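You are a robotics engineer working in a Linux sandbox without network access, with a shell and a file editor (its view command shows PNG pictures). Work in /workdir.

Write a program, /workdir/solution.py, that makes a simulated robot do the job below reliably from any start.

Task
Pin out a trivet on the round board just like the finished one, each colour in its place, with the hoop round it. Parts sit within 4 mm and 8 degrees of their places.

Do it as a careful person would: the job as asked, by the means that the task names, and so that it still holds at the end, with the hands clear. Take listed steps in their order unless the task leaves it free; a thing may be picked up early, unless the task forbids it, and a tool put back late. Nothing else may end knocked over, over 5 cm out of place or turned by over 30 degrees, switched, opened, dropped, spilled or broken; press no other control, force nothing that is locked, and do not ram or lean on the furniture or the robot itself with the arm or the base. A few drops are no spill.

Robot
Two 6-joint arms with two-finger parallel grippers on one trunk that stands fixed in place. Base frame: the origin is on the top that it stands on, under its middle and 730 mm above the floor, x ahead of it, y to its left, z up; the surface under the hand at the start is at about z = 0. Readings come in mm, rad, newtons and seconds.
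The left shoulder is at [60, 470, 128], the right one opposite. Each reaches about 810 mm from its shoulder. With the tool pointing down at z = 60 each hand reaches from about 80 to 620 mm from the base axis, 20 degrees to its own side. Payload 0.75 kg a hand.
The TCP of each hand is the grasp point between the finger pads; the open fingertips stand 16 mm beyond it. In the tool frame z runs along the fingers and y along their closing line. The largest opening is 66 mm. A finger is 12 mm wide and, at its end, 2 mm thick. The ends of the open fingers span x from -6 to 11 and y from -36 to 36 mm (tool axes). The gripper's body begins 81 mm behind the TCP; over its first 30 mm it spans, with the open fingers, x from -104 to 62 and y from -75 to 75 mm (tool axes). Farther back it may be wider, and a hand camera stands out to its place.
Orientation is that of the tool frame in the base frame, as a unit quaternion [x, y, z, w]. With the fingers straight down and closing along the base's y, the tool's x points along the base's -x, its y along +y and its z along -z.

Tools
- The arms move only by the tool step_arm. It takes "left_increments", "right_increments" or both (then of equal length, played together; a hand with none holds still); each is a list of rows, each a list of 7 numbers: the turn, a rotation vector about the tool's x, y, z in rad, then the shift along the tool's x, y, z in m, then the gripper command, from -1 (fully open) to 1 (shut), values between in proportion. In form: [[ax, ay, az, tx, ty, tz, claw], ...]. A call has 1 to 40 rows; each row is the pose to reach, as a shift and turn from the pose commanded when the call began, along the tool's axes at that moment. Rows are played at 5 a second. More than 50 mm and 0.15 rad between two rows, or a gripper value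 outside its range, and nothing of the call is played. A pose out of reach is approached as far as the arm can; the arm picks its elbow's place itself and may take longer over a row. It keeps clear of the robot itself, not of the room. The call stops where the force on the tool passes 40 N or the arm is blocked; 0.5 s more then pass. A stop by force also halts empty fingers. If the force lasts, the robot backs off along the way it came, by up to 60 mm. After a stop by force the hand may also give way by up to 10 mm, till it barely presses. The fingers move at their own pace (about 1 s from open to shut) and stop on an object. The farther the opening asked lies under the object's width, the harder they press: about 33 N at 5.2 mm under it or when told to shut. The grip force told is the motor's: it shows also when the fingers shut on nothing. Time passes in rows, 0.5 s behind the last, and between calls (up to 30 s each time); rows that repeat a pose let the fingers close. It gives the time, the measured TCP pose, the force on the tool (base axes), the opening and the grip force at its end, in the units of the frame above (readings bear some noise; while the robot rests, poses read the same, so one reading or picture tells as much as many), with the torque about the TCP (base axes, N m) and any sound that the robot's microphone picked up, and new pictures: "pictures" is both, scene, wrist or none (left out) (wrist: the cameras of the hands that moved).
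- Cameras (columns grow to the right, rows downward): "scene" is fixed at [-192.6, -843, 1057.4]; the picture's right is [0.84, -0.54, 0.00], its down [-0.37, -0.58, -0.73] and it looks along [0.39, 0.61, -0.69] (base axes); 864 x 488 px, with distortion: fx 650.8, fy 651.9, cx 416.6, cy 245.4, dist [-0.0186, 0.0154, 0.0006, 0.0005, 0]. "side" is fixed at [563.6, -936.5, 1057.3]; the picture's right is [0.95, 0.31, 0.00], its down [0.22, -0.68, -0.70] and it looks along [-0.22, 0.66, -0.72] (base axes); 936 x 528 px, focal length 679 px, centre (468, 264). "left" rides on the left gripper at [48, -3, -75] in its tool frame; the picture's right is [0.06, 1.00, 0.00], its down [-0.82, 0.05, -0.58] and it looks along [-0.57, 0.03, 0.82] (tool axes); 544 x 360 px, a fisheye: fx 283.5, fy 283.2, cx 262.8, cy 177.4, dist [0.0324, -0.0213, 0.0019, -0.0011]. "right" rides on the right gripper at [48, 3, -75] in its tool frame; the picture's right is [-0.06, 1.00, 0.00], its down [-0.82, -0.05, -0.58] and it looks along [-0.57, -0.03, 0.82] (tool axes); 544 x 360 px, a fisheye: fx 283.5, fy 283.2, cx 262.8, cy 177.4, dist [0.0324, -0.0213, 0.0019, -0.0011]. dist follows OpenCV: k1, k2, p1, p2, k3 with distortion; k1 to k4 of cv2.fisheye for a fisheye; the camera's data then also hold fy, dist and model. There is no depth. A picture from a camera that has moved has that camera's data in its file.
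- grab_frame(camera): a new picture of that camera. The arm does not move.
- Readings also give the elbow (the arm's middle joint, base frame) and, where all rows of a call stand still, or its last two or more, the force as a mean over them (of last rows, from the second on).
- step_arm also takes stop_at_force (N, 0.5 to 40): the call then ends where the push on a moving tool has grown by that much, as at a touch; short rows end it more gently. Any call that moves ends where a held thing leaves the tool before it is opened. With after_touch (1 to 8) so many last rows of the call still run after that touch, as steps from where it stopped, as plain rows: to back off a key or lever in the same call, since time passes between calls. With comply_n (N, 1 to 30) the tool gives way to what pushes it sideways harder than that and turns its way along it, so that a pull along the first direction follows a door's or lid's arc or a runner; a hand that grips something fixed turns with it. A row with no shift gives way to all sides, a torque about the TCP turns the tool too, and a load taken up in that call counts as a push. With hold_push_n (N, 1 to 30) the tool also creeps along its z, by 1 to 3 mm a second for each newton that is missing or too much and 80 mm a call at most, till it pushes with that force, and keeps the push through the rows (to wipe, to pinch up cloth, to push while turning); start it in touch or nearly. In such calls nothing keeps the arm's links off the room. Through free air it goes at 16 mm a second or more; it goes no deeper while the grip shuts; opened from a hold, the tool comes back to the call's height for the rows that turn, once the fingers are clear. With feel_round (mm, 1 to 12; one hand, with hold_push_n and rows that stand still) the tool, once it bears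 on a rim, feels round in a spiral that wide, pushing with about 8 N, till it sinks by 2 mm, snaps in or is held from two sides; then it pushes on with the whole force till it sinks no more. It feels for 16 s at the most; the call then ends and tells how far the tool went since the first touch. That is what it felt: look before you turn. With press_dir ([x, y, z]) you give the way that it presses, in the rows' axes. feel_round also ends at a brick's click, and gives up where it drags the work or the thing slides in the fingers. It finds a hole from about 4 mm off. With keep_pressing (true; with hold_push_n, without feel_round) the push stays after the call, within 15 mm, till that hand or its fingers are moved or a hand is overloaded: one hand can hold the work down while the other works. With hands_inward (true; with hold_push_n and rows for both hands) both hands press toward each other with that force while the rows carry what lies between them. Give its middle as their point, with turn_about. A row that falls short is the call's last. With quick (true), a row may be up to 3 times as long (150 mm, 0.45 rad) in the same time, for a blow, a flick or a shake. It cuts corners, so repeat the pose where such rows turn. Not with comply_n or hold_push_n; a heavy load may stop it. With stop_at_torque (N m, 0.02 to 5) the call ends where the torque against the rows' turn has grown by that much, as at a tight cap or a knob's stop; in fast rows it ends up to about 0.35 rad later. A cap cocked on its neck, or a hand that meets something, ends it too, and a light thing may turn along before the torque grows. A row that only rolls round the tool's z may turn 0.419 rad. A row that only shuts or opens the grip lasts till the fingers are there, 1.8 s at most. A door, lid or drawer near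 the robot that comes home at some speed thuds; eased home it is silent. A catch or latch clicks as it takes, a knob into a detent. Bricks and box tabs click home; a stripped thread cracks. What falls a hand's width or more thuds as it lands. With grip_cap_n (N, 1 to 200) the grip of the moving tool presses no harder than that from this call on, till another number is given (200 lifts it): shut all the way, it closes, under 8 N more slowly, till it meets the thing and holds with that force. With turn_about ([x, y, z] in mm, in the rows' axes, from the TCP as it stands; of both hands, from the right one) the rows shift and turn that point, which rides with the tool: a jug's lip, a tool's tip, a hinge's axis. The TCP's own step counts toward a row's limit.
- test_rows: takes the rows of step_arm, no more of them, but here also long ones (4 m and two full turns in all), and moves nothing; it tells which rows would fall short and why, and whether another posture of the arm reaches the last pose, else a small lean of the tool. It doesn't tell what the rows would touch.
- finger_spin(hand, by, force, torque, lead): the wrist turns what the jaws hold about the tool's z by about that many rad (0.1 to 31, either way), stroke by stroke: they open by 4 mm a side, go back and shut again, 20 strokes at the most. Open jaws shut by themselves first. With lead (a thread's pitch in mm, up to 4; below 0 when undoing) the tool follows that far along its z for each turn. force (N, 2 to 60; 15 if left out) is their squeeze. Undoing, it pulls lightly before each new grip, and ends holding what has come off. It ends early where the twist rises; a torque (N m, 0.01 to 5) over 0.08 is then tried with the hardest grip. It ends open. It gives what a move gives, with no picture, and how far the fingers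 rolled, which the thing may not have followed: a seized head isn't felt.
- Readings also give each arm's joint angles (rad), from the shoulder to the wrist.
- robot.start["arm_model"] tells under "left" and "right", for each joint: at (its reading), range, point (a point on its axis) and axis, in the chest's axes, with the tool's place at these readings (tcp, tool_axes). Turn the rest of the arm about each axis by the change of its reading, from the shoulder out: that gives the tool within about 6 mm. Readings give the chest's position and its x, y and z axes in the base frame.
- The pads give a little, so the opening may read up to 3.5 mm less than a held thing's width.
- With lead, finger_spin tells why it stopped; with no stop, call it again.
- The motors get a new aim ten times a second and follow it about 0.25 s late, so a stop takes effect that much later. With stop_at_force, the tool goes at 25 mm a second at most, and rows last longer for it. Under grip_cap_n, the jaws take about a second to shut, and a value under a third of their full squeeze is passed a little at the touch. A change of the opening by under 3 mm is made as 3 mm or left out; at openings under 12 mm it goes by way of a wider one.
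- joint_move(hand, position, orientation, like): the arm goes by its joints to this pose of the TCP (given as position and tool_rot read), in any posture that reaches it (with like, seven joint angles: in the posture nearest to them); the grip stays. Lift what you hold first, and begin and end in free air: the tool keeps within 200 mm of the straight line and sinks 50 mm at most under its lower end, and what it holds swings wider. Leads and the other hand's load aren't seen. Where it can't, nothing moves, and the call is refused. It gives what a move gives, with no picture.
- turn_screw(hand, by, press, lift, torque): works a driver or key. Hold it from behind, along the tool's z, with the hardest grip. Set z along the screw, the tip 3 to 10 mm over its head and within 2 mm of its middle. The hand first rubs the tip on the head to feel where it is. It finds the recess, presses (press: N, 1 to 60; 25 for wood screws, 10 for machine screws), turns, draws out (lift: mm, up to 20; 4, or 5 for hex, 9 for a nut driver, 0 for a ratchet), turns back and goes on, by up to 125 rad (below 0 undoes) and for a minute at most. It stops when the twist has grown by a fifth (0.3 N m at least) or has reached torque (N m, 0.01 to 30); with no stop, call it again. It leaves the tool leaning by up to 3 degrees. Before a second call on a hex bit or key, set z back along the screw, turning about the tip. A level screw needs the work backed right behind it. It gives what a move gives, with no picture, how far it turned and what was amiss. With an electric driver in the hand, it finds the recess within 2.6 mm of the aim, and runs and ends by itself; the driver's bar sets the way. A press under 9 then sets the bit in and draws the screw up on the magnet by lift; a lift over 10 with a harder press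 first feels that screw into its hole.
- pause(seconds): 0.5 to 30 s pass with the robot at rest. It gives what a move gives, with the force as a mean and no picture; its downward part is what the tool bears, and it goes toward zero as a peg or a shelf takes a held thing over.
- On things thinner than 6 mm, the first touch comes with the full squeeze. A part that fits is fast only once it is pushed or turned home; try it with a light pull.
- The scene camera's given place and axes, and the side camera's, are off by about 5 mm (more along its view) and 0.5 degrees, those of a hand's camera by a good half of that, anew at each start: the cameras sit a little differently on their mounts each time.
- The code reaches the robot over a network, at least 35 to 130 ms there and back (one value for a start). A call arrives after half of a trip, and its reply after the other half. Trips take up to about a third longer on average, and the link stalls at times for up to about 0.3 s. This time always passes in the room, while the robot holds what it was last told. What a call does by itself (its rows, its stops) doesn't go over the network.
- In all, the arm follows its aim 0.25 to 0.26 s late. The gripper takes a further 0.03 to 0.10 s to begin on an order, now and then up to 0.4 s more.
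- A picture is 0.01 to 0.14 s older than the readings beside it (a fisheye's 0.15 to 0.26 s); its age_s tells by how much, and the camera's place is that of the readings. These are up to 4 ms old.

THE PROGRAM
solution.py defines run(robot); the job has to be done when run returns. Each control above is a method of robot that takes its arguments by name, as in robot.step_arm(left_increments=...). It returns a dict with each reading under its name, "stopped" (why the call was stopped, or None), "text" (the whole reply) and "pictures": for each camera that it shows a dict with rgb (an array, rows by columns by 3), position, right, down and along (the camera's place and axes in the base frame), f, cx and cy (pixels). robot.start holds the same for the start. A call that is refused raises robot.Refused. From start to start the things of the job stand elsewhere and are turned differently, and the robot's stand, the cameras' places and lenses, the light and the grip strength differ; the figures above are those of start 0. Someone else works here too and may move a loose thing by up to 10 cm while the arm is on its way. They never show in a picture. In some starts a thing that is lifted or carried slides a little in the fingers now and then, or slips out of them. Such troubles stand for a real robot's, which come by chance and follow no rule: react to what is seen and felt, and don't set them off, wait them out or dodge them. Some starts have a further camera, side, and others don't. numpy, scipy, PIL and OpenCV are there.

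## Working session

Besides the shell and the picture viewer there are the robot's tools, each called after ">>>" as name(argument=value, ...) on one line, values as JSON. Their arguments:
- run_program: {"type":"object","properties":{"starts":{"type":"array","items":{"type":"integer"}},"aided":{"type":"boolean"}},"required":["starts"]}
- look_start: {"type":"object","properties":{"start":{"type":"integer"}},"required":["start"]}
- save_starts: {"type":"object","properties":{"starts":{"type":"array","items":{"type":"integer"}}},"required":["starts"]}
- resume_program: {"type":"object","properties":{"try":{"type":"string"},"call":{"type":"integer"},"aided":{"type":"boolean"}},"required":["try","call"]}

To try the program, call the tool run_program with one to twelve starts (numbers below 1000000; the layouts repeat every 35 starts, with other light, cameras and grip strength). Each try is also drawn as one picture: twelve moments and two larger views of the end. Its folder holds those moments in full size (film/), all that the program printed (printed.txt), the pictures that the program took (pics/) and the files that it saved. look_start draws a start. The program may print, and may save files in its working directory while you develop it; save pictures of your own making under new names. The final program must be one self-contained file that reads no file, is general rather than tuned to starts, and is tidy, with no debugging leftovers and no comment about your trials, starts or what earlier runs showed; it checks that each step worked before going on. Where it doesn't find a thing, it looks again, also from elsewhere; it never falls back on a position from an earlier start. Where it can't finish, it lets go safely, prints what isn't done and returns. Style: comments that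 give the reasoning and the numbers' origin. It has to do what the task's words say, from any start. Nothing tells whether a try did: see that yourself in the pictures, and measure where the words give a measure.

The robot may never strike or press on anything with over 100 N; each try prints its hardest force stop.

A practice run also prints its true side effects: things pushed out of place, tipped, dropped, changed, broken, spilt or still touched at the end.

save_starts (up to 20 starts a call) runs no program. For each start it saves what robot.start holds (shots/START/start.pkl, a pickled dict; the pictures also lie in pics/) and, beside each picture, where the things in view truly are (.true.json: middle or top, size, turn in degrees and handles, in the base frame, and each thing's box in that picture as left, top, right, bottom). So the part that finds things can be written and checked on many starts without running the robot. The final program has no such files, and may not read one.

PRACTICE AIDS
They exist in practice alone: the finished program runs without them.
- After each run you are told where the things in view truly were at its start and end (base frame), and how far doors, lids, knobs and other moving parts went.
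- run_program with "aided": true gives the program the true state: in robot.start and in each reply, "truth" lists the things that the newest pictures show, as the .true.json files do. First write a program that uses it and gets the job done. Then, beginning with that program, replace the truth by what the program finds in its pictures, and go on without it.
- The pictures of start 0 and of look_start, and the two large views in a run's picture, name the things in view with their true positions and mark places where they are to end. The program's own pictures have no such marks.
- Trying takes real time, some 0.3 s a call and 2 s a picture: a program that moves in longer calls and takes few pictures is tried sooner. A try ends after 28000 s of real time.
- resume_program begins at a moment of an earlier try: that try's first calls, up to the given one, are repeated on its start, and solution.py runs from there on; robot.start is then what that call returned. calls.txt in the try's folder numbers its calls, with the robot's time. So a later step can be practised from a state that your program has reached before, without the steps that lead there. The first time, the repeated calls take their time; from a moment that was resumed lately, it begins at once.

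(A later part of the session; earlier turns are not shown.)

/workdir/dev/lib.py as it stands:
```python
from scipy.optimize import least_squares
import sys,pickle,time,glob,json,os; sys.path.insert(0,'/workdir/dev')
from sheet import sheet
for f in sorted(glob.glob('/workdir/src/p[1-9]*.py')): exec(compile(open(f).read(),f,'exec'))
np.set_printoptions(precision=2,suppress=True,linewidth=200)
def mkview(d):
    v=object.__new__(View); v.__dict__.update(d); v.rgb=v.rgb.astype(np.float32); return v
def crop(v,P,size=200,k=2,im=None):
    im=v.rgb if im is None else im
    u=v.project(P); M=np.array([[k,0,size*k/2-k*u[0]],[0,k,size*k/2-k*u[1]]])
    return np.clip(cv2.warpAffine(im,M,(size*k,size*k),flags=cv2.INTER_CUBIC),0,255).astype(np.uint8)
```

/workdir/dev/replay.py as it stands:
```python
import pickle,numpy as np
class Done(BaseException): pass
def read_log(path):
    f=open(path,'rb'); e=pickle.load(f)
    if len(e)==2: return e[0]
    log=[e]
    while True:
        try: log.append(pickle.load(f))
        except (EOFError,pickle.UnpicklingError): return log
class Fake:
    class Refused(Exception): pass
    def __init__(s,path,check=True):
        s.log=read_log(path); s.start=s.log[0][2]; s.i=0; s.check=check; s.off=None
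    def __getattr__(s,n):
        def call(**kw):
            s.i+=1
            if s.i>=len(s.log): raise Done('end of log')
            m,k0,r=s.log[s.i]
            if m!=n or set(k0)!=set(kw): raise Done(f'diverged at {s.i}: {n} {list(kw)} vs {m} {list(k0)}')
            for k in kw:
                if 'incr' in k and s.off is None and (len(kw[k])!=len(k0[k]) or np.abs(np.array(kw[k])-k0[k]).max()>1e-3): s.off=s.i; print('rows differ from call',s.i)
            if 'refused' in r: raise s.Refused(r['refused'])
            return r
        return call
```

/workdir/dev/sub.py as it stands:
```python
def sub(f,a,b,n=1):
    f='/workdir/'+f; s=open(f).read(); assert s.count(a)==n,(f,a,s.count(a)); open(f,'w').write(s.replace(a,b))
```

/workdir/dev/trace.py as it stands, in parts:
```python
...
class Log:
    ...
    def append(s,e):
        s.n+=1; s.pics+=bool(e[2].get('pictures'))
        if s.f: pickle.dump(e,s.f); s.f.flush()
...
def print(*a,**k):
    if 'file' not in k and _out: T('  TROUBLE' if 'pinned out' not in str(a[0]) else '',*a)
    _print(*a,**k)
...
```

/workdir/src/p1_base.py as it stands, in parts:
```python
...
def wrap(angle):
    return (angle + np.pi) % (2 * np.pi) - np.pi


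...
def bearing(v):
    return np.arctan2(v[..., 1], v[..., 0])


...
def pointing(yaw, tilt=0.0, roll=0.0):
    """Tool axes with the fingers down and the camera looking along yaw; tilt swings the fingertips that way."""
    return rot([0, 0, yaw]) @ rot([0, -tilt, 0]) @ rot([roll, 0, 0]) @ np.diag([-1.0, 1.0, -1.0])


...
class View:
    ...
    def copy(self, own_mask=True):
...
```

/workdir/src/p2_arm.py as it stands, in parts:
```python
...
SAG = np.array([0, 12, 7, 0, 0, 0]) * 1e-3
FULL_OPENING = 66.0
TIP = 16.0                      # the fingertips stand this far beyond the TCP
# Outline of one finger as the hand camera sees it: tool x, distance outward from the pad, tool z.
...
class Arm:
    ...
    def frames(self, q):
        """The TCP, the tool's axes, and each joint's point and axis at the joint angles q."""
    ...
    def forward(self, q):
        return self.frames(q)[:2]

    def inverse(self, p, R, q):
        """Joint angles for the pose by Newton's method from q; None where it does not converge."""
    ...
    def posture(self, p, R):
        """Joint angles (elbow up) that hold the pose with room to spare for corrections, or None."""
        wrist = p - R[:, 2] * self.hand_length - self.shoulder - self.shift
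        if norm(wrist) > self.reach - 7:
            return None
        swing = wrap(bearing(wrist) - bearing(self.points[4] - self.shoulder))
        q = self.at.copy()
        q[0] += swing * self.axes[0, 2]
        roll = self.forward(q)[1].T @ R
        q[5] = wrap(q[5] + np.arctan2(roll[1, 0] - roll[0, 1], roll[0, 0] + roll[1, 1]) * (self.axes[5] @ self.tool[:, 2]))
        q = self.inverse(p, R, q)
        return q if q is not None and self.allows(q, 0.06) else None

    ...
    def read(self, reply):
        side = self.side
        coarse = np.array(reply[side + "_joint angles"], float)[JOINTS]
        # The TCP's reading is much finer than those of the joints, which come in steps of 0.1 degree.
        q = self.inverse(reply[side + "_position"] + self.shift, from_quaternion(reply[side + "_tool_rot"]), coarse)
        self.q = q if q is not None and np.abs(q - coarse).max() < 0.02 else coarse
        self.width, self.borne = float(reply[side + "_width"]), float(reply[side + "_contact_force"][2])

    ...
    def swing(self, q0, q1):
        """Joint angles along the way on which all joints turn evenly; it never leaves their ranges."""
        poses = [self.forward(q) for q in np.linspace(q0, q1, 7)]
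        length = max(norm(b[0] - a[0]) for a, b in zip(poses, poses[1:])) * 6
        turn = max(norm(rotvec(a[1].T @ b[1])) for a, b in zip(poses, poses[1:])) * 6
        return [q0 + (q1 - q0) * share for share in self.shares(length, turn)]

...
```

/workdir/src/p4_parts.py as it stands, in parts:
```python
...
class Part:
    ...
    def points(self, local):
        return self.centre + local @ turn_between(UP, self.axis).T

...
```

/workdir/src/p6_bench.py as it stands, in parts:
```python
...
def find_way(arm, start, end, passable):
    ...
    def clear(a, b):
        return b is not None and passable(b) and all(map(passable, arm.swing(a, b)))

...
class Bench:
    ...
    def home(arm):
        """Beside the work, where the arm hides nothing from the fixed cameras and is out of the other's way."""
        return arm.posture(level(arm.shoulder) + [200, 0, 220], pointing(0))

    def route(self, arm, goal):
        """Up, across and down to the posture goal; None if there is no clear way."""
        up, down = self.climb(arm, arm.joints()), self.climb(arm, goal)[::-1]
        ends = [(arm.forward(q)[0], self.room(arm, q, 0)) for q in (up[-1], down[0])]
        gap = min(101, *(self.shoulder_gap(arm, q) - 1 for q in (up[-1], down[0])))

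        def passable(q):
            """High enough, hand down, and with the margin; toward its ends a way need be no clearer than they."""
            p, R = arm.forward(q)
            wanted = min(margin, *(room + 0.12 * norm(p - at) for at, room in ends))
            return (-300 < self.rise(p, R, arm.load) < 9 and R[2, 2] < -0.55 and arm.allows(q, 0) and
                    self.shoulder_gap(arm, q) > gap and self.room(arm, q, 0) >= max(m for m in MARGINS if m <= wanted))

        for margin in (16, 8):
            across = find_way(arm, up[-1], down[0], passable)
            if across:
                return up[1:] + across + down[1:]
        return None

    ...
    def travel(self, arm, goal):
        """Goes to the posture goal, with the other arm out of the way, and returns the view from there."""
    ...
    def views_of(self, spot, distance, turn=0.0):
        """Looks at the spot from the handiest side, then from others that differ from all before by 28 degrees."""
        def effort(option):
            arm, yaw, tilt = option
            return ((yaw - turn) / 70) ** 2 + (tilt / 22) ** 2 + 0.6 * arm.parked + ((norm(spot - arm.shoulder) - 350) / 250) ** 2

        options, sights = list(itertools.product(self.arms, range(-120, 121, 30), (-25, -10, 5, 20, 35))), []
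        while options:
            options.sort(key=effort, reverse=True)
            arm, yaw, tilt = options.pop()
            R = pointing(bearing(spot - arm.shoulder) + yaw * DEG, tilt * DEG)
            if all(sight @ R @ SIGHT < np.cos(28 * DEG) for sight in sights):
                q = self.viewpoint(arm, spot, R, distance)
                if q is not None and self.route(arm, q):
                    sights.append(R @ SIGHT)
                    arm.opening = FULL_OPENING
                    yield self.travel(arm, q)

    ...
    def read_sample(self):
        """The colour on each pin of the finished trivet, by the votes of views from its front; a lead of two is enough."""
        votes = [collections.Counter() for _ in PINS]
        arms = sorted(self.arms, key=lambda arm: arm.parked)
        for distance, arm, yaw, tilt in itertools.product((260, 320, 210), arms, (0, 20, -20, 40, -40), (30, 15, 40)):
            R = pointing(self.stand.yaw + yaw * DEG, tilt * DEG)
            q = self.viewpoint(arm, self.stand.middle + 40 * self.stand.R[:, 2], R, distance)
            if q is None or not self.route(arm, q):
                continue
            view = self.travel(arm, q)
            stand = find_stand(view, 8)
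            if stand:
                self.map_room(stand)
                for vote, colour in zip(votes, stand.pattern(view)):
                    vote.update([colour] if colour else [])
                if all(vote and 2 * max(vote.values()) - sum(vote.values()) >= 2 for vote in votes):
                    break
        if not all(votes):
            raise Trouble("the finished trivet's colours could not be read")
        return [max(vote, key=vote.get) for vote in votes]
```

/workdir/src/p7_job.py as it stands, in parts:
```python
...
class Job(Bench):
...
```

```bash
cd /workdir; cat > dev/q5.py <<'E'
exec(open('/workdir/dev/rl.py').read())
for run in ('018_start743','018_start745'):
    f=Fake(f'/workdir/runs/{run}/log.pkl'); j=Job(f); s=f.start
    print(run,s['chest position'],s['chest axes'])
    for a in j.arms:
        print(a.side,'q',a.q,'at',a.at,'sh',a.shoulder,'reach',a.reach,a.hand_length,'pos',s[a.side+'_position'],'home',j.home(a)); print(a.limits.T); print(a.axes.round(2).tolist())
    print([(n,str(kw)[:80]) for n,kw,r in f.log])
E
python dev/q5.py
```

```text
018_start743 [-0.0, -0.1, 128.1] [[1.0, 0.0, 0.0], [0.0, 1.0, 0.0], [0.0, 0.0, 1.0]]
left q [ 0.66 -0.07  1.42  0.    1.81  0.65] at [ 0.66 -0.07  1.41  0.    1.81  0.66] sh [ 60.  469.9 128.1] reach 605.8469165462373 199.8177419550126 pos [320.5, 268.8, 298.1] home [ 0.   -0.53  2.09 -0.    1.58 -0.  ]
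[[-3.05 -1.82  0.03 -3.05 -1.83 -3.05]
 [ 3.05  1.22  3.11  3.05  2.2   3.05]]
[[0.0, 0.0, -1.0], [0.61, 0.79, 0.0], [0.61, 0.79, 0.0], [-0.77, 0.6, -0.22], [0.61, 0.79, -0.0], [0.01, -0.01, 1.0]]
right q [0.98 0.91 0.16 0.   2.11 0.98] at [0.98 0.91 0.16 0.   2.11 0.98] sh [  60.  -470.1  128.1] reach 605.8470017475942 199.7745229001937 pos [353.0, -29.6, 208.3] home None
[[-3.05 -1.82  0.03 -3.05 -1.83 -3.05]
 [ 3.05  1.22  3.11  3.05  2.2   3.05]]
[[0.0, 0.0, 1.0], [-0.83, 0.55, 0.0], [-0.83, 0.55, 0.0], [0.49, 0.73, 0.48], [-0.83, 0.55, 0.0], [-0.02, -0.03, -1.0]]
[('start', '{}'), ('step_arm', "{'left_increments': [[0.018183132915615182, -0.024062123176846032, 0.00025117853"), ('joint_move', "{'hand': 'left', 'position': [259.89352120297633, 470.389792750211, 223.73219193")]
018_start745 [0.1, -0.1, 128.2] [[1.0, 0.0004, 0.0], [-0.0004, 1.0, 0.0], [0.0, 0.0, 1.0]]
left q [ 0.7   0.08  1.48 -0.    1.59  0.7 ] at [ 0.7   0.08  1.48 -0.    1.59  0.7 ] sh [ 59.91 469.92 128.2 ] reach 605.8530014655755 199.7190526745448 pos [352.1, 224.5, 224.4] home [ 0.   -0.53  2.09  0.    1.58 -0.  ]
[[-3.05 -1.82  0.03 -3.05 -1.83 -3.05]
 [ 3.05  1.22  3.11  3.05  2.2   3.05]]
[[0.0, 0.0, -1.0], [0.64, 0.77, 0.0], [0.64, 0.77, 0.0], [-0.77, 0.64, -0.01], [0.64, 0.77, 0.0], [0.01, -0.01, 1.0]]
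right q [ 0.93  0.4   1.03 -0.    1.72  0.92] at [ 0.93  0.4   1.03 -0.    1.72  0.92] sh [  60.29 -470.08  128.2 ] reach 605.886568640317 199.72415978429854 pos [338.9, -95.9, 222.2] home [-0.   -0.53  2.09 -0.    1.58 -0.  ]
[[-3.05 -1.82  0.03 -3.05 -1.83 -3.05]
 [ 3.05  1.22  3.11  3.05  2.2   3.05]]
[[0.0, 0.0, 1.0], [-0.8, 0.6, 0.0], [-0.8, 0.6, 0.0], [0.59, 0.79, 0.14], [-0.8, 0.6, -0.0], [-0.01, -0.01, -1.0]]
[('start', '{}'), ('step_arm', "{'left_increments': [[0.019519113517242444, -0.023482617414658336, 0.00020233327"), ('joint_move', "{'hand': 'left', 'position': [259.80804981433675, 469.96856709095334, 223.732243"), ('step_arm', "{'right_increments': [[-0.03005074931390288, -0.02284510725059075, -0.0002393514"), ('joint_move', "{'hand': 'right', 'position': [260.18288588825965, -470.48357913111454, 223.7313"), ('grab_frame', "{'camera': 'scene'}"), ('step_arm', "{'left_increments': [[0.0021504429327976467, -0.003971414893044885, 0.0072684495"), ('step_arm', "{'left_increments': [[0.017046719713037225, -0.028919984488807438, 0.01059254054"), ('step_arm', "{'left_increments': [[0.003366999270714185, 0.024097524776640424, -0.00336027368"), ('step_arm', "{'left_increments': [[-0.0017594323157301272, 0.015461504702108868, 0.0138469391"), ('step_arm', "{'left_increments': [[0.017290864458427698, -0.038215220307129864, 0.01901732596"), ('step_arm', "{'left_increments': [[0.004739468259425325, -0.005621094212744464, 0.02314741385"), ('step_arm', "{'left_increments': [[0.01983542399178937, 0.030370104581343548, 0.0055258807501"), ('step_arm', "{'left_increments': [[9.25020072562546e-05, -0.012695909815024426, -0.0132608329"), ('step_arm', "{'right_increments': [[-0.001941724187504351, -0.008073093926330979, -0.00318939"), ('step_arm', "{'right_increments': [[0.015632354941573504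, -0.035410626716287565, 0.0149307952"), ('step_arm', "{'right_increments': [[0.007893393021804427, 0.026695304900542505, 0.01863460557"), ('step_arm', "{'right_increments': [[-0.024839874158767816, -0.0459905300990899, 0.00363748806"), ('step_arm', "{'right_increments': [[0.024070210461445987, 0.016401602317315588, -0.0119753676"), ('step_arm', "{'right_increments': [[-0.018528527538656775, -0.02391704792720005, -0.011113869"), ('step_arm', "{'right_increments': [[0.004502729654760137, 0.007186291855212338, 0.00449184886"), ('step_arm', "{'right_increments': [[-0.028322026669200376, 0.009153972934067318, -0.011111708"), ('step_arm', "{'right_increments': [[0.003941215398190393, 0.006588217648908521, 0.00283277394"), ('step_arm', "{'right_increments': [[-3.440403266218895e-05, -0.001841620382010885, -0.0078122"), ('step_arm', "{'right_increments': [[-0.00020927207846927154, -9.043200478214097e-05, -0.00904"), ('step_arm', "{'right_increments': [[-0.0003015112907138781, -0.0008152961983451398, -0.005954"), ('step_arm', "{'right_increments': [[-0.00210028177481555, 0.0006146564503796585, 0.0150900966"), ('step_arm', "{'right_increments': [[-0.004665386524590593, -0.014205936624527845, 0.025726021"), ('step_arm', "{'right_increments': [[0.0013029219291278698, -0.001905032164507631, 0.006140299"), ('step_arm', "{'right_increments': [[-0.0015881999928877026, 0.006411789782299606, -0.01508428"), ('step_arm', "{'right_increments': [[-0.0012826371956056637, -0.019605053337621765, -0.0083927"), ('step_arm', "{'right_increments': [[-0.0019198061157784676, -0.0005964651047471451, -0.016008"), ('step_arm', "{'right_increments': [[0.0013758324726241028, -0.0002706954754778543, 0.01160581"), ('step_arm', "{'left_increments': [[0.00013972634546330963, -0.002204631256492972, 0.022585076"),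 ('step_arm', "{'left_increments': [[-0.0032580059478395443, -0.0015152373666557964, -0.0281008"), ('step_arm', "{'left_increments': [[-9.725333601931556e-05, 0.005034351009638807, -0.006937074"), ('step_arm', "{'left_increments': [[-0.00196769363310929, -0.016609383296998157, -0.0100899564"), ('step_arm', "{'left_increments': [[0.002288968420385579, 0.011545743712545917, 0.016462558847"), ('step_arm', "{'left_increments': [[-0.0030251191915015674, 0.0030488503844235616, 0.017821396"), ('step_arm', "{'left_increments': [[0.006438843481433157, -0.010188516250465443, -0.0154063243"), ('step_arm', "{'left_increments': [[0.0004844183341954862, 0.02255095950129177, 0.003278342341"), ('step_arm', "{'left_increments': [[-0.0029657422420287043, -0.04268589033093612, -0.005381903"), ('step_arm', "{'left_increments': [[0.000245306947201894, -0.0039024789155611066, -6.741728961"), ('step_arm', "{'left_increments': [[0.0012417808895753462, -0.019754938841281253, -0.000341276"), ('step_arm', "{'left_increments': [[8.361990116827055e-06, 0.019606396415102263, 0.00671532694"), ('step_arm', "{'left_increments': [[-0.00026979112898043334, 1.9205607875738325e-05, -0.002093"), ('step_arm', "{'left_increments': [[0.0, 0.0, 0.0, 0.0, 0.0, 0.0, 1.0], [0.0, 0.0, 0.0, 0.0, 0"), ('step_arm', "{'left_increments': [[0.0009702776250296826, -0.013034962727205801, 0.0009556669"), ('step_arm', "{'left_increments': [[0.0013188170597434722, -0.0026415531286306556, 0.002445090"), ('step_arm', "{'left_increments': [[-0.00024298137184998152, 0.004144890103857606, -0.00259210"), ('grab_frame', "{'camera': 'left'}"), ('step_arm', "{'left_increments': [[-0.0006128481654726486, -0.012597646623063985, 8.848680794"), ('step_arm', "{'left_increments': [[-0.000788091842679408, -0.016199938418578717, 0.0001137895"),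 ('step_arm', "{'left_increments': [[0.0005257017187582624, -5.636502373664396e-06, 0.002838487"), ('step_arm', "{'left_increments': [[0.0012810547779262985, 0.026333236038421144, -0.0001849666"), ('step_arm', "{'left_increments': [[-3.7486674172150106e-05, -0.0007705723879096331, 5.4125578"), ('step_arm', "{'left_increments': [[-0.0009140160685365481, -0.018788424422132487, 0.000131971"), ('step_arm', "{'left_increments': [[0.0, 0.0, 0.0, 0.0, 0.0, 0.0, 1.0], [-0.000229004608633800"), ('grab_frame', "{'camera': 'left'}"), ('step_arm', "{'left_increments': [[0.0, 0.0, 0.0, 0.0, 0.0, 0.0, -0.9303030303030304], [0.0, "), ('step_arm', "{'left_increments': [[-0.00011751956733822856, -0.0024157206695402454, 1.6968201"), ('step_arm', "{'left_increments': [[0.0007685037068203773, -0.008267682187815976, 0.0027865203"), ('step_arm', "{'left_increments': [[0.0008753414080330805, 0.002935319845627028, -0.0097637917"), ('step_arm', "{'left_increments': [[0.0023317187199615873, 0.04173227461768752, 0.003106446732"), ('step_arm', "{'left_increments': [[-0.0018976775973193482, -0.049021754361069036, 0.004322746"), ('step_arm', "{'left_increments': [[-0.0006523961533722918, -0.010435162416432373, 0.002525669"), ('step_arm', "{'left_increments': [[0.0, 0.0, 0.0, 0.0, 0.0, 0.0, 1.0], [0.0, 0.0, 0.0, 0.0, 0"), ('step_arm', "{'left_increments': [[-0.002018384146923613, -0.012534312074498573, -0.005466843"), ('step_arm', "{'left_increments': [[-0.0008224550054422088, -0.00422407924766997, -1.686967795"), ('step_arm', "{'left_increments': [[-0.0005533087182297079, -0.012609306826164887, -7.51184113"), ('grab_frame', "{'camera': 'left'}"), ('step_arm', "{'left_increments': [[-0.0005425968076173472, 2.5718693908864986e-05, -0.0032044"), ('step_arm', "{'left_increments': [[0.0005022350181044263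, -2.383748059583453e-05, 0.003019644"), ('step_arm', "{'left_increments': [[8.092809216615461e-05, 0.0018442636296129022, 1.0986976193"), ('step_arm', "{'left_increments': [[-0.00038368132890504396, -0.002096983280917567, -0.0019104"), ('grab_frame', "{'camera': 'left'}"), ('step_arm', "{'left_increments': [[0.0, 0.0, 0.0, 0.0, 0.0, 0.0, -0.9242424242424243], [0.0, "), ('step_arm', "{'left_increments': [[-0.000703160740896627, -0.01602427223349586, -9.5462652267"), ('step_arm', "{'left_increments': [[-0.0004141958494739813, -0.007981628262870707, -0.00011625"), ('step_arm', "{'left_increments': [[-8.647588102767116e-05, 0.011146866204122795, -0.010988414"), ('step_arm', "{'left_increments': [[0.008242154509587579, 0.028226462002766215, -0.01859485746"), ('step_arm', "{'left_increments': [[0.001134541919197034, -0.0352214182143121, 0.0179876684129"), ('step_arm', "{'left_increments': [[-0.0004254678759322436, -0.01057164115510882, -0.002584589"), ('step_arm', "{'left_increments': [[1.103121119622721e-06, 0.0006829090516740944, 6.7750658435"), ('step_arm', "{'left_increments': [[0.0001354977343608755, 0.013405315147695468, 0.00106012514"), ('step_arm', "{'left_increments': [[-1.5726836922978567e-05, -0.009736010940497522, -9.6589897"), ('step_arm', "{'left_increments': [[-0.0004183407922783688, -0.021569039836800127, -0.00309558"), ('step_arm', "{'left_increments': [[1.1405030138540567e-05, 0.007060510562195838, 7.0046551337"), ('step_arm', "{'left_increments': [[4.25175444773677e-05, 0.026321330870353873, 0.000261131038"), ('step_arm', "{'left_increments': [[0.0, 0.0, 0.0, 0.0, 0.0, 0.0, 1.0], [0.0, 0.0, 0.0, 0.0, 0"), ('step_arm', "{'left_increments': [[9.75962722649682e-05, -0.024738620964571977, 0.00087877919"), ('step_arm', "{'left_increments': [[-3.39497102238516e-05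, -0.006293985487355031, 0.0007944844"), ('step_arm', "{'left_increments': [[0.0012996274734361855, -0.010448153330281637, -0.002113375"), ('grab_frame', "{'camera': 'left'}"), ('step_arm', "{'left_increments': [[-5.025759168106564e-05, 0.00032946168122886197, 1.66803769"), ('step_arm', "{'left_increments': [[0.0, 0.0, 0.0, 0.0, 0.0, 0.0, 1.0], [-0.000486252866008384"), ('step_arm', "{'left_increments': [[0.0006845788028768055, -0.0007501896713879653, 0.003743564"), ('step_arm', "{'left_increments': [[0.0, 0.0, 0.0, 0.0, 0.0, 0.0, 1.0], [-0.000626638255905678"), ('grab_frame', "{'camera': 'left'}"), ('step_arm', "{'left_increments': [[0.0, 0.0, 0.0, 0.0, 0.0, 0.0, -0.9151515151515153], [0.0, "), ('step_arm', "{'left_increments': [[0.0023724636684119556, -0.015552593005412126, -0.000787415"), ('step_arm', "{'left_increments': [[-0.0003284206747429987, -0.00927413770766301, -0.007270648"), ('step_arm', "{'left_increments': [[-0.00029737638224621495, 0.009458437662654522, -0.00487363"), ('step_arm', "{'left_increments': [[0.0014529927738855019, 0.030730003830613473, 2.33952858787"), ('step_arm', "{'left_increments': [[5.8828831551477964e-05, -0.04170812692527476, 0.0018385548"), ('step_arm', "{'left_increments': [[-0.0007148178397767314, -0.012106735197651443, -2.44830063"), ('step_arm', "{'left_increments': [[0.0, 0.0, 0.0, 0.0, 0.0, 0.0, -1.0], [0.000319445618067607"), ('step_arm', "{'left_increments': [[0.0, 0.0, 0.0, 0.0, 0.0, 0.0, 1.0], [0.0, 0.0, 0.0, 0.0, 0"), ('step_arm', "{'left_increments': [[0.00023612424421338196, -0.005247262199935431, 0.004439790"), ('step_arm', "{'left_increments': [[-0.00219701246386129, -0.004455570166454784, -0.0061940183"), ('step_arm', "{'left_increments': [[-0.002652951000299381, -0.011567551370249382, 0.0002004933"), ('grab_frame', "{'camera':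 'left'}"), ('step_arm', "{'left_increments': [[-0.00036819717373835255, 0.000785051897125582, -0.00326587"), ('step_arm', "{'left_increments': [[0.0033847868530896517, 0.013355737018030521, 0.00182564572"), ('step_arm', "{'left_increments': [[-0.008097111271689494, -0.03530549587056948, 0.00061192862"), ('step_arm', "{'left_increments': [[0.005545734937279653, 0.024180836270827823, -0.00041911168"), ('step_arm', "{'left_increments': [[-0.0034907126801659583, -0.013319418144316586, -0.00229667"), ('step_arm', "{'left_increments': [[0.0, 0.0, 0.0, 0.0, 0.0, 0.0, 1.0], [-0.000319393500478832"), ('step_arm', "{'left_increments': [[0.0005409381483888944, -7.056980504006056e-05, 0.003086200"), ('step_arm', "{'left_increments': [[0.0031350553239185923, 0.013669650703654387, -0.0002369277"), ('step_arm', "{'left_increments': [[0.0, 0.0, 0.0, 0.0, 0.0, 0.0, 1.0], [0.0007350452947566359"), ('step_arm', "{'left_increments': [[-0.00013668299015182268, -0.0005959731294857467, 1.0329638"), ('grab_frame', "{'camera': 'left'}"), ('step_arm', "{'left_increments': [[0.0, 0.0, 0.0, 0.0, 0.0, 0.0, -0.9303030303030304], [0.0, "), ('step_arm', "{'left_increments': [[-0.0032981849704374067, -0.014380938083595604, 0.000249256"), ('step_arm', "{'left_increments': [[-0.0028722368666592325, -0.010395664866070716, -0.00153725"), ('step_arm', "{'left_increments': [[0.0004451961799748371, 0.008463912242172404, -0.0116334557"), ('step_arm', "{'left_increments': [[0.0014337282124061396, 0.02960494526817639, 0.002816372366"), ('step_arm', "{'left_increments': [[-0.0015509556849939155, -0.03848392747339834, -0.000435082"), ('step_arm', "{'left_increments': [[0.0, 0.0, 0.0, 0.0, 0.0, 0.0, -1.0], [-0.00125293866897310"), ('step_arm', "{'left_increments': [[-0.0002260130446479759, -0.013953577820901359, -0.00011566"),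 ('step_arm', "{'left_increments': [[0.0001724013825518977, 0.010643704710118496, 8.82319883791"), ('step_arm', "{'left_increments': [[0.0, 0.0, 0.0, 0.0, 0.0, 0.0, 1.0], [0.0, 0.0, 0.0, 0.0, 0"), ('step_arm', "{'left_increments': [[-0.00024178566872774953, -0.01492734700258134, -0.00012374"), ('step_arm', "{'left_increments': [[0.0016705544286819934, -0.0062575369161942, -0.00097303743"), ('step_arm', "{'left_increments': [[-0.0007474616508167716, -0.008442503188034868, -0.00208953"), ('grab_frame', "{'camera': 'left'}"), ('step_arm', "{'left_increments': [[0.0, 0.0, 0.0, 0.0, 0.0, 0.0, 1.0], [5.55652015209142e-05,"), ('step_arm', "{'left_increments': [[7.650210434896817e-05, 0.001743508805427349, 2.13605853440"), ('step_arm', "{'left_incr< truncated 7506 characters >, "{'right_increments': [[-0.009049951422664583, -0.006034239523474934, 0.005495629"), ('step_arm', "{'right_increments': [[0.0, 0.0, 0.0, 0.0, 0.0, 0.0, 0.09090909090909094], [0.00"), ('step_arm', "{'right_increments': [[0.0, 0.0, 0.0, 0.0, 0.0, 0.0, 1.0], [0.0, 0.0, 0.0, 0.0, "), ('step_arm', "{'right_increments': [[-0.006032116231192981, -0.0031795879806488666, 0.00014857"), ('step_arm', "{'right_increments': [[-0.005612834635771719, -0.0029165782944122077, 0.00170450"), ('step_arm', "{'right_increments': [[-0.0023723372402647855, -0.027218393399668587, -0.0045814"), ('grab_frame', "{'camera': 'right'}"), ('step_arm', "{'right_increments': [[0.0021322439487818277, 0.022933959588699825, 0.0044612971"), ('step_arm', "{'right_increments': [[0.0, 0.0, 0.0, 0.0, 0.0, 0.0, 1.0], [0.000282138318403403"), ('step_arm', "{'right_increments': [[0.0, 0.0, 0.0, 0.0, 0.0, 0.0, 1.0], [3.358616954888034e-0"), ('step_arm', "{'right_increments': [[-0.00185441159026256, -0.00686053981589988, -0.0044163982"), ('grab_frame',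 "{'camera': 'right'}"), ('step_arm', "{'right_increments': [[0.0, 0.0, 0.0, 0.0, 0.0, 0.0, 0.203030303030303], [0.0, 0"), ('step_arm', "{'right_increments': [[-0.0003823136207278495, -0.023624368986720927, -0.0003560"), ('step_arm', "{'right_increments': [[-7.102781193125392e-05, -0.00339042148694278, -0.00011398"), ('step_arm', "{'right_increments': [[0.0006499002247533813, 0.004885723670584269, 0.0143941954"), ('step_arm', "{'left_increments': [[0.0003962154206010745, -0.00166978094042969, 0.01152628412"), ('step_arm', "{'left_increments': [[-0.0021492191785701174, -0.01712526763959687, -0.007776211"), ('step_arm', "{'right_increments': [[-0.0004907426222649797, -0.005420466789792156, -0.0211788"), ('step_arm', "{'right_increments': [[-0.0048444343427770965, -0.00900498935720781, -0.00655236"), ('step_arm', "{'right_increments': [[-0.00026949096257593747, 0.0057094577721979204, 0.0050587"), ('step_arm', "{'right_increments': [[-0.00037227252531936243, -0.00010724881075554447, 0.00712"), ('step_arm', "{'right_increments': [[-0.0010413797252744642, -0.012946736729491471, -0.0037196"), ('step_arm', "{'right_increments': [[0.0008006482411050247, 0.012946148440179018, 0.0025917891"), ('step_arm', "{'right_increments': [[0.0, 0.0, 0.0, 0.0, 0.0, 0.0, 1.0], [0.0, 0.0, 0.0, 0.0, "), ('step_arm', "{'right_increments': [[-0.000587668009583761, -0.006199161903578142, -0.00012395"), ('step_arm', "{'right_increments': [[-0.0011428197931229998, -0.01374757600402301, -0.00044092"), ('step_arm', "{'right_increments': [[-0.011971817268078909, 0.009653602150469098, -0.003696921"), ('grab_frame', "{'camera': 'right'}"), ('step_arm', "{'right_increments': [[0.006464964503330525, -0.005107002743653029, 0.0014852065"), ('step_arm', "{'right_increments': [[-0.021914570692407646, 0.017311428793530124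, -0.005034469"), ('step_arm', "{'right_increments': [[0.02065604130725551, -0.01631725272038554, 0.004745345274"), ('step_arm', "{'right_increments': [[0.000860207129879545, -0.0006795211590321577, 0.000197616"), ('step_arm', "{'right_increments': [[-0.00589338518196216, 0.00401113117076021, 0.001760588611"), ('grab_frame', "{'camera': 'right'}"), ('step_arm', "{'right_increments': [[0.0, 0.0, 0.0, 0.0, 0.0, 0.0, 0.203030303030303], [0.0, 0"), ('step_arm', "{'right_increments': [[-0.01713116432527409, 0.013532773948886516, -0.0039355696"), ('step_arm', "{'right_increments': [[-0.004454439079834192, 0.003520614040685549, 0.0002513638"), ('step_arm', "{'right_increments': [[0.002664849288315867, 0.0020458561049975796, -0.012216503"), ('step_arm', "{'left_increments': [[0.0012960444960988893, 0.001911975287900689, 0.01473149089"), ('step_arm', "{'left_increments': [[-0.0014921955946273625, -0.006604104875051924, -0.00526595"), ('step_arm', "{'right_increments': [[-0.001399149944908018, -0.0038239319459482508, -0.0111491"), ('step_arm', "{'right_increments': [[-0.004301492329584065, 0.0019276160899446438, 0.023634803"), ('step_arm', "{'right_increments': [[0.00016807495104337807, -0.04466999811676647, -0.01106544"), ('step_arm', "{'right_increments': [[-0.006764647072752188, -0.013637412720774048, 0.000485138"), ('step_arm', "{'right_increments': [[0.005461886927338891, 0.01092035290398696, 4.858211575384"), ('step_arm', "{'right_increments': [[0.0, 0.0, 0.0, 0.0, 0.0, 0.0, 1.0], [0.0, 0.0, 0.0, 0.0, "), ('step_arm', "{'right_increments': [[-0.005269196223545936, -0.010362486578175213, -0.00429051"), ('step_arm', "{'right_increments': [[-0.002369588238692964, -0.004330065426984595, -0.00233973"), ('step_arm', "{'right_increments': [[-0.0006477719936882955, -0.02880041235385056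, -0.00019131"), ('grab_frame', "{'camera': 'right'}"), ('step_arm', "{'right_increments': [[0.0004394121775585339, 0.019536583906523887, 0.0001297758"), ('step_arm', "{'right_increments': [[-0.001024749837442475, -0.035943835521544155, -0.00429722"), ('step_arm', "{'right_increments': [[0.001061854510812425, 0.04721082119815875, 0.000313607858"), ('step_arm', "{'right_increments': [[-0.000804421304615489, -0.04445267173433668, 0.0041762674"), ('step_arm', "{'right_increments': [[0.0002789557634892759, 0.012402575435887755, 8.2386728785"), ('step_arm', "{'right_increments': [[0.00018408060376973146, 0.01883374010741744, -0.004804611"), ('step_arm', "{'right_increments': [[0.0, 0.0, 0.0, 0.0, 0.0, 0.0, 1.0], [7.423612455114945e-0"), ('step_arm', "{'right_increments': [[-0.0004039732112123027, -0.01796094177610045, -0.00011930"), ('step_arm', "{'right_increments': [[0.0007784255033412567, 0.034609362092560776, 0.0002299000"), ('step_arm', "{'right_increments': [[-0.0003785042995243132, -0.016828575502215823, -0.0001117"), ('step_arm', "{'right_increments': [[0.0004280549403445039, 0.01765081852656263, 0.00391496483"), ('grab_frame', "{'camera': 'right'}"), ('step_arm', "{'right_increments': [[0.0, 0.0, 0.0, 0.0, 0.0, 0.0, 0.203030303030303], [0.0, 0"), ('step_arm', "{'right_increments': [[-0.0007443163487512233, -0.0330928443566846, -0.000219826"), ('step_arm', "{'right_increments': [[-0.0002322733524783697, -0.00957812347995964, 0.004772096"), ('step_arm', "{'right_increments': [[0.001164010492292282, -0.0007136859140420513, 0.006653683"), ('step_arm', "{'right_increments': [[-0.0010460347210440619, 0.0394867850464674, 0.00029859923"), ('step_arm', "{'right_increments': [[-0.0008374945327307612, -0.043763406285495826, -0.0025084"), ('step_arm', "{'right_increments': [[0.00075106504826284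, -0.015581597106665679, -9.0329809096"), ('step_arm', "{'right_increments': [[-0.0004511991152725209, 0.012284230063181946, 0.005157495"), ('step_arm', "{'right_increments': [[0.0009716235030080285, -0.020157303283189015, -0.00011685"), ('step_arm', "{'right_increments': [[0.0, 0.0, 0.0, 0.0, 0.0, 0.0, 1.0], [0.0, 0.0, 0.0, 0.0, "), ('step_arm', "{'right_increments': [[-0.0002686085497381282, -0.0002573889281400476, -0.007586"), ('step_arm', "{'right_increments': [[0.003560359094976867, -0.007982996848571563, 0.0058782399"), ('step_arm', "{'right_increments': [[-0.005156001177886356, -0.026252643342356906, -0.00024671"), ('grab_frame', "{'camera': 'right'}"), ('step_arm', "{'right_increments': [[0.003515487514928066, 0.017899693332061817, 0.00016821960"), ('step_arm', "{'right_increments': [[0.0002211770845008327, -0.00039072340593234063, 0.0067334"), ('step_arm', "{'right_increments': [[-0.005613463703529431, -0.026711862452954822, -0.00623119"), ('step_arm', "{'right_increments': [[0.005844011336194333, 0.029755762267046095, 0.00027964180"), ('step_arm', "{'right_increments': [[-0.004534708291977041, -0.023089226581539037, -0.00021699"), ('step_arm', "{'right_increments': [[0.0, 0.0, 0.0, 0.0, 0.0, 0.0, 1.0], [0.000338840357085857"), ('step_arm', "{'right_increments': [[0.005538917930007549, 0.028202328103167657, 0.00026504278"), ('step_arm', "{'right_increments': [[-0.001342900909500672, -0.006837604842382829, -6.42591558"), ('step_arm', "{'right_increments': [[-0.006137016830565807, -0.031247648803860197, -0.00029366"), ('grab_frame', "{'camera': 'right'}"), ('step_arm', "{'right_increments': [[0.0, 0.0, 0.0, 0.0, 0.0, 0.0, 0.203030303030303], [0.0, 0"), ('step_arm', "{'right_increments': [[0.002040137115314536, 0.010387699732801695, 9.76226078187"), ('step_arm', "{'right_increments':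 [[-0.0013256578933596777, -0.006499020338014279, 0.00497842"), ('step_arm', "{'right_increments': [[0.0006986928914105551, 0.011791144018146293, 0.0040010433"), ('step_arm', "{'right_increments': [[-0.0049407343741073315, -0.00440724972489538, -0.00673052"), ('step_arm', "{'right_increments': [[0.01203271781295208, -0.0018786520834541721, -0.035621606"), ('step_arm', "{'right_increments': [[0.0, 0.0, 0.0, 0.0, 0.0, 0.0, 0.09090909090909094], [0.0,"), ('step_arm', "{'right_increments': [[-0.001529106018670693, 2.9316009112985986e-05, 0.00625137"), ('step_arm', "{'right_increments': [[0.001192564981127909, -0.013241021419136753, -0.005015220"), ('step_arm', "{'right_increments': [[0.0, 0.0, 0.0, 0.0, 0.0, 0.0, 0.09090909090909094], [4.61"), ('step_arm', "{'right_increments': [[0.0, 0.0, 0.0, 0.0, 0.0, 0.0, 1.0], [0.0, 0.0, 0.0, 0.0, "), ('step_arm', "{'right_increments': [[6.987674031987715e-06, 0.002765457352037953, -1.125949154"), ('step_arm', "{'right_increments': [[-0.0003135912106577594, -0.013423202876156302, 0.00489545"), ('step_arm', "{'right_increments': [[0.006968930769181937, 0.0020979976362694693, 0.0106419370"), ('grab_frame', "{'camera': 'right'}"), ('step_arm', "{'right_increments': [[0.022942440085981473, 0.00017109493428936975, 0.007067502"), ('step_arm', "{'right_increments': [[0.002043437714944182, 0.00619694804175916, 4.609250875253"), ('step_arm', "{'right_increments': [[0.00157775424329709, -0.005414129541597382, -0.0063026537"), ('step_arm', "{'right_increments': [[0.0, 0.0, 0.0, 0.0, 0.0, 0.0, 0.18787878787878787], [0.0,"), ('step_arm', "{'right_increments': [[-0.0043856472380450606, -0.01719953912547174, -0.00287027"), ('step_arm', "{'right_increments': [[-0.00227594840320813, -0.007707244873424152, 0.0054318762"), ('step_arm', "{'right_increments':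 [[0.0005353533499365217, 0.04390705386786565, 0.00095328824"), ('step_arm', "{'right_increments': [[-0.000539786538570434, -0.05026573466313052, 0.0009592948"), ('step_arm', "{'right_increments': [[-0.0005801594327433515, -0.016796149122504673, -0.0001114"), ('step_arm', "{'right_increments': [[0.0001784844905461505, -4.378448993303022e-05, 0.00567136"), ('step_arm', "{'right_increments': [[0.00041366711955182487, 0.011976043540676967, 7.943968362"), ('step_arm', "{'right_increments': [[-0.0014634132820906401, -0.042367160346977226, -0.0002810"), ('step_arm', "{'right_increments': [[0.0002129749330576701, 0.013706185022418632, -0.005134853"), ('step_arm', "{'right_increments': [[0.0011168595294504418, 0.026910650664438505, 0.0071898317"), ('step_arm', "{'right_increments': [[-0.0014577577489682482, -0.04220342746196171, -0.00027994"), ('step_arm', "{'right_increments': [[0.0, 0.0, 0.0, 0.0, 0.0, 0.0, 1.0], [0.0, 0.0, 0.0, 0.0, "), ('step_arm', "{'right_increments': [[1.613996144318531e-06, 0.008278707548368507, -0.005600979"), ('step_arm', "{'right_increments': [[-0.00039876761975333336, -0.0087660819497552, -0.00187106"), ('step_arm', "{'right_increments': [[-0.0004473789839217482, -0.02559565524314624, -0.00015232"), ('grab_frame', "{'camera': 'right'}"), ('step_arm', "{'right_increments': [[0.00028053301842437744, 0.01648633294239057, -6.175576523"), ('step_arm', "{'right_increments': [[4.007717941193811e-05, 0.002292914294621072, 1.3645217993"), ('step_arm', "{'right_increments': [[0.0, 0.0, 0.0, 0.0, 0.0, 0.0, 1.0], [6.420134001543611e-0"), ('step_arm', "{'right_increments': [[-0.0005787222782253727, -0.033110129101588594, -0.0001970"), ('grab_frame', "{'camera': 'right'}"), ('step_arm', "{'right_increments': [[0.0, 0.0, 0.0, 0.0, 0.0, 0.0, 0.203030303030303], [0.0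, 0"), ('step_arm', "{'right_increments': [[0.00017886064542558944, 0.010233058729649075, 6.089731196"), ('step_arm', "{'right_increments': [[-8.032976733705307e-05, -0.003079212121941021, -0.0001166"), ('step_arm', "{'right_increments': [[-0.0002178814544213326, 0.005835420025590509, -0.01462951"), ('step_arm', "{'right_increments': [[0.0020372652426511257, -0.015650907430165412, 0.006786406"), ('step_arm', "{'left_increments': [[0.00023027031253976545, -0.003629556529170586, 0.012012587"), ('step_arm', "{'left_increments': [[-0.0030642667941623175, -0.011364659946297635, -0.00727836"), ('step_arm', "{'right_increments': [[5.078434892117189e-05, -0.003853760209054245, -0.01484025"), ('step_arm', "{'right_increments': [[0.009069244029621828, 0.021547492742929823, -0.0187700025"), ('step_arm', "{'right_increments': [[0.009626580065997226, -0.03466090153074778, 0.01245966447"), ('step_arm', "{'right_increments': [[-0.0010137565183790185, -0.014054358458212358, -0.0008358"), ('step_arm', "{'right_increments': [[0.00017292474101868673, -5.0576040515541603e-05, 0.006315"), ('step_arm', "{'right_increments': [[-0.0018324094655930764, -0.02671312121950794, -0.00016375"), ('step_arm', "{'right_increments': [[0.002689421227603454, 0.04099047031769367, -0.00334951001"), ('step_arm', "{'right_increments': [[-0.0009729565751958279, -0.01418389689779944, -8.69472712"), ('step_arm', "{'right_increments': [[-0.0004763414247977819, -0.009732770639768547, 0.00593521"), ('step_arm', "{'right_increments': [[-0.00014968161322988284, 3.587774380897184e-05, -0.004177"), ('step_arm', "{'right_increments': [[0.0, 0.0, 0.0, 0.0, 0.0, 0.0, 1.0], [0.0, 0.0, 0.0, 0.0, "), ('step_arm', "{'right_increments': [[-0.00010327884365778825, -0.0015056134132936298, -9.22940"), ('step_arm', "{'right_increments':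 [[-0.0010520889084306298, -0.013071212924874825, 0.00087710"), ('step_arm', "{'right_increments': [[-0.0014826228265501578, 0.0016743806786197065, 0.00012691"), ('grab_frame', "{'camera': 'right'}"), ('step_arm', "{'right_increments': [[0.004192592679985405, -0.004678984814551683, -7.297874689"), ('step_arm', "{'right_increments': [[0.020721195254588258, -0.0231251078594924, -3.60685375212"), ('step_arm', "{'right_increments': [[-0.028555056286105655, 0.0318669202034256, -0.00172998496"), ('step_arm', "{'right_increments': [[-0.0009289110091495284, 0.001095063710873975, 0.000464151"), ('grab_frame', "{'camera': 'right'}"), ('step_arm', "{'right_increments': [[0.0, 0.0, 0.0, 0.0, 0.0, 0.0, 0.5454545454545454], [0.0, "), ('step_arm', "{'right_increments': [[0.01945451333852112, -0.02145957831199471, -2.98134640309"), ('step_arm', "{'right_increments': [[0.006626201137246804, -0.007372226881242856, -0.001881681"), ('step_arm', "{'right_increments': [[0.00023986413122251496, 0.020397898709504824, -0.00359676"), ('step_arm', "{'right_increments': [[0.0010208954528974192, -0.021001157377151473, 0.006283602"), ('step_arm', "{'left_increments': [[0.0006565427639840273, -0.002649210735269925, 0.0070014862"), ('step_arm', "{'left_increments': [[-0.00358581430185749, -0.011155716354317566, -0.0085420750")]
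```

```bash
cd /workdir; cat > /tmp/e.py <<'E'
exec(open('/workdir/dev/sub.py').read())
sub('src/p2_arm.py','''        swing = wrap(bearing(wrist) - bearing(self.points[4] - self.shoulder))
        q = self.at.copy()
        q[0] += swing * self.axes[0, 2]
''','''        q = EASY_POSTURE.copy()
        q[0] = wrap(bearing(wrist) - bearing(self.frames(q)[2][4] - self.shoulder)) * self.axes[0, 2]
''')
sub('src/p2_arm.py','''FULL_OPENING = 66.0
''','''EASY_POSTURE = np.array([0, 0.1, 1.45, 0, 1.6, 0])     # elbow bent and hand down: searches for a posture begin here
FULL_OPENING = 66.0
''')
sub('src/p6_bench.py','''        """Up, across and down to the posture goal; None if there is no clear way."""
''','''        """Up, across and down to the posture goal; None if there is no such posture or no clear way."""
        if goal is None:
            return None
''')
sub('src/p6_bench.py','if q is not None and self.route(arm, q):','if self.route(arm, q):')
sub('src/p6_bench.py','''            if q is None or not self.route(arm, q):
                continue
            view = self.travel(arm, q)
            stand''','''            if not self.route(arm, q):
                continue
            view = self.travel(arm, q)
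            stand''')
E
python /tmp/e.py; cat > dev/q6.py <<'E'
exec(open('/workdir/dev/rl.py').read())
S=[]
for f in glob.glob('shots/*/start.pkl'):
    s=pickle.load(open(f,'rb')); S.append([*s['left_position'],*s['right_position'],*np.array(s['left_joint angles'])[[3,4,5]],*np.array(s['right_joint angles'])[[3,4,5]]])
for f in glob.glob('runs/01[2-8]*/log.pkl'):
    s=pickle.load(open(f,'rb'))[2]; S.append([*s['left_position'],*s['right_position'],*np.array(s['left_joint angles'])[[3,4,5]],*np.array(s['right_joint angles'])[[3,4,5]]])
S=np.array(S); print(len(S)); print(S.min(0)); print(S.max(0))
f=Fake('/workdir/runs/018_start743/log.pkl'); j=Job(f); rng=np.random.default_rng(0)
bad=n=0
for k in range(400):
    a=j.arms[k%2]; lo,hi=S.min(0)[3*(k%2):][:3]-30,S.max(0)[3*(k%2):][:3]+30
    q=a.inverse(rng.uniform(lo,hi),pointing(0),np.array([.9,.4,1,0,1.7,.9]))
    if q is None or q[2]<.03: continue
    a.q=q; n+=1; r=j.route(a,j.home(a))
    if r is None: bad+=1; print('no route',a.side,q,a.forward(q)[0])
print(n,bad)
# the seed: compare with many other seeds
miss=tot=0
for k in range(1500):
    a=j.arms[k%2]; p=np.array([rng.uniform(0,600),rng.uniform(-450,450),rng.uniform(0,300)]); R=pointing(rng.uniform(-3.1,3.1),rng.uniform(-.7,.7),rng.uniform(-.2,.2))
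    q=a.posture(p,R); keep=EASY_POSTURE.copy(); alt=None
    for seed in ([0,-.5,2.1,0,1.6,0],[0,.5,.8,0,1.8,0],[0,0,1.5,0,1,0]):
        EASY_POSTURE[:]=seed; alt=a.posture(p,R) if alt is None else alt
    EASY_POSTURE[:]=keep
    tot+=alt is not None; miss+=q is None and alt is not None
print('missed',miss,'of',tot)
E
python dev/q6.py
```

```text
Traceback (most recent call last):
  File "/workdir/dev/q6.py", line 6, in <module>
    s=pickle.load(open(f,'rb'))[2]; S.append([*s['left_position'],*s['right_position'],*np.array(s['left_joint angles'])[[3,4,5]],*np.array(s['right_joint angles'])[[3,4,5]]])
      ~~~~~~~~~~~~~~~~~~~~~~~~~^^^
IndexError: tuple index out of range
```

```bash
cd /workdir; cat dev/replay.py | head -30; sed -i "s#^    s=pickle.load(open(f,'rb'))\[2\]; #    s=pickle.load(open(f,'rb')); s=s[2] if len(s)==3 else None\n    if s: #" dev/q6.py; python dev/q6.py 2>&1 | tail -20 | cut -c1-200
```

```text
import pickle,numpy as np
class Done(BaseException): pass
def read_log(path):
    f=open(path,'rb'); e=pickle.load(f)
    if len(e)==2: return e[0]
    log=[e]
    while True:
        try: log.append(pickle.load(f))
        except (EOFError,pickle.UnpicklingError): return log
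class Fake:
    class Refused(Exception): pass
    def __init__(s,path,check=True):
        s.log=read_log(path); s.start=s.log[0][2]; s.i=0; s.check=check; s.off=None
    def __getattr__(s,n):
        def call(**kw):
            s.i+=1
            if s.i>=len(s.log): raise Done('end of log')
            m,k0,r=s.log[s.i]
            if m!=n or set(k0)!=set(kw): raise Done(f'diverged at {s.i}: {n} {list(kw)} vs {m} {list(k0)}')
            for k in kw:
                if 'incr' in k and s.off is None and (len(kw[k])!=len(k0[k]) or np.abs(np.array(kw[k])-k0[k]).max()>1e-3): s.off=s.i; print('rows differ from call',s.i)
            if 'refused' in r: raise s.Refused(r['refused'])
            return r
        return call
107
[ 252.8   178.4   223.8   283.3  -471.1   203.1     1.22   -0.      1.56    0.16   -0.      1.49]
[417.6  483.4  353.1  396.     4.8  274.     1.8    0.     1.99   1.73   0.     2.11]
Traceback (most recent call last):
  File "/workdir/dev/q6.py", line 15, in <module>
    a.q=q; n+=1; r=j.route(a,j.home(a))
                   ~~~~~~~^^^^^^^^^^^^^
  File "/workdir/src/p6_bench.py", line 141, in route
    across = find_way(arm, up[-1], down[0], passable)
  File "/workdir/src/p6_bench.py", line 41, in find_way
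    stops = (own[-1] + rest[::-1])[::-1 if k % 2 else 1] * clear(q, rest[-1])
            ~~~~~~~~~~~~~~~~~~~~~~~~~~~~~~~~~~~~~~~~~~~~~^~~~~~~~~~~~~~~~~~~~
TypeError: can't multiply sequence by non-int of type 'numpy.bool'
```

```bash
cd /workdir; cat > /tmp/e.py <<'E'
exec(open('/workdir/dev/sub.py').read())
sub('src/p6_bench.py','return b is not None and passable(b) and all(map(passable, arm.swing(a, b)))','return b is not None and bool(passable(b)) and all(map(passable, arm.swing(a, b)))')
E
python /tmp/e.py; python dev/q6.py 2>&1 | tail -20 | cut -c1-200; grep -n '\] \* [a-z(]' src/*.py | grep -v 'np\.\|UP\|DEG' | cut -c1-170
```

```text
107
[ 252.8   178.4   223.8   283.3  -471.1   203.1     1.22   -0.      1.56    0.16   -0.      1.49]
[417.6  483.4  353.1  396.     4.8  274.     1.8    0.     1.99   1.73   0.     2.11]
no route left [0.54 0.14 0.84 0.   2.16 0.54] [361.14 288.44 382.57]
no route left [ 0.6  -0.1   1.18  0.    2.07  0.6 ] [300.2  305.46 376.67]
no route left [0.8  0.48 0.3  0.   2.36 0.8 ] [340.47 180.86 379.68]
no route left [0.44 0.34 0.55 0.   2.25 0.44] [412.48 303.2  379.25]
no route left [ 0.09 -0.12  1.17  0.    2.09  0.09] [342.43 445.24 382.53]
no route left [0.71 0.31 0.6  0.   2.23 0.71] [353.18 218.16 378.47]
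no route left [0.42 0.16 0.82 0.   2.17 0.42] [384.04 325.25 383.01]
no route left [0.45 0.22 0.73 0.   2.18 0.45] [392.74 307.34 379.84]
no route left [0.34 0.11 0.9  0.   2.13 0.34] [387.09 355.03 378.98]
no route left [ 0.64 -0.22  1.28  0.    2.09  0.63] [263.58 319.83 381.62]
no route left [0.5  0.43 0.44 0.   2.27 0.49] [418.5  276.19 370.32]
374 11
missed 0 of 691
src/p1_base.py:133:            return Q[..., :2] * (bent / r)[..., None] * self.f + self.c
src/p1_base.py:139:                         y * g + k[2] * (r2 + 2 * y * y) + 2 * k[3] * x * y], -1) * self.f + self.c
src/p2_arm.py:80:        wrist = p - R[:, 2] * self.hand_length - self.shoulder - self.shift
src/p2_arm.py:134:        aims = list(aims) + [aims[-1]] * (2 if look else 0)     # the picture is 0.26 s old: stand still for it
src/p2_arm.py:271:        return self.play([self.aim] * (4 + int(abs(self.opening - self.width) / FULL_OPENING * 5)), look)
src/p3_board.py:65:        line = uv[:, None] + normal[:, None] * steps[:, None]
src/p6_bench.py:36:        shift, turn = dice.normal(size=(2, 3)) * [[90, 90, 40], [0.15, 0.15, 0.6]] * dice.uniform(0.3, 1)
src/p6_bench.py:41:            stops = (own[-1] + rest[::-1])[::-1 if k % 2 else 1] * clear(q, rest[-1])
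src/p7_job.py:78:        stretch = max(0, norm(p - R[:, 2] * arm.hand_length - arm.shoulder) / arm.reach - 0.85) / 0.1
```

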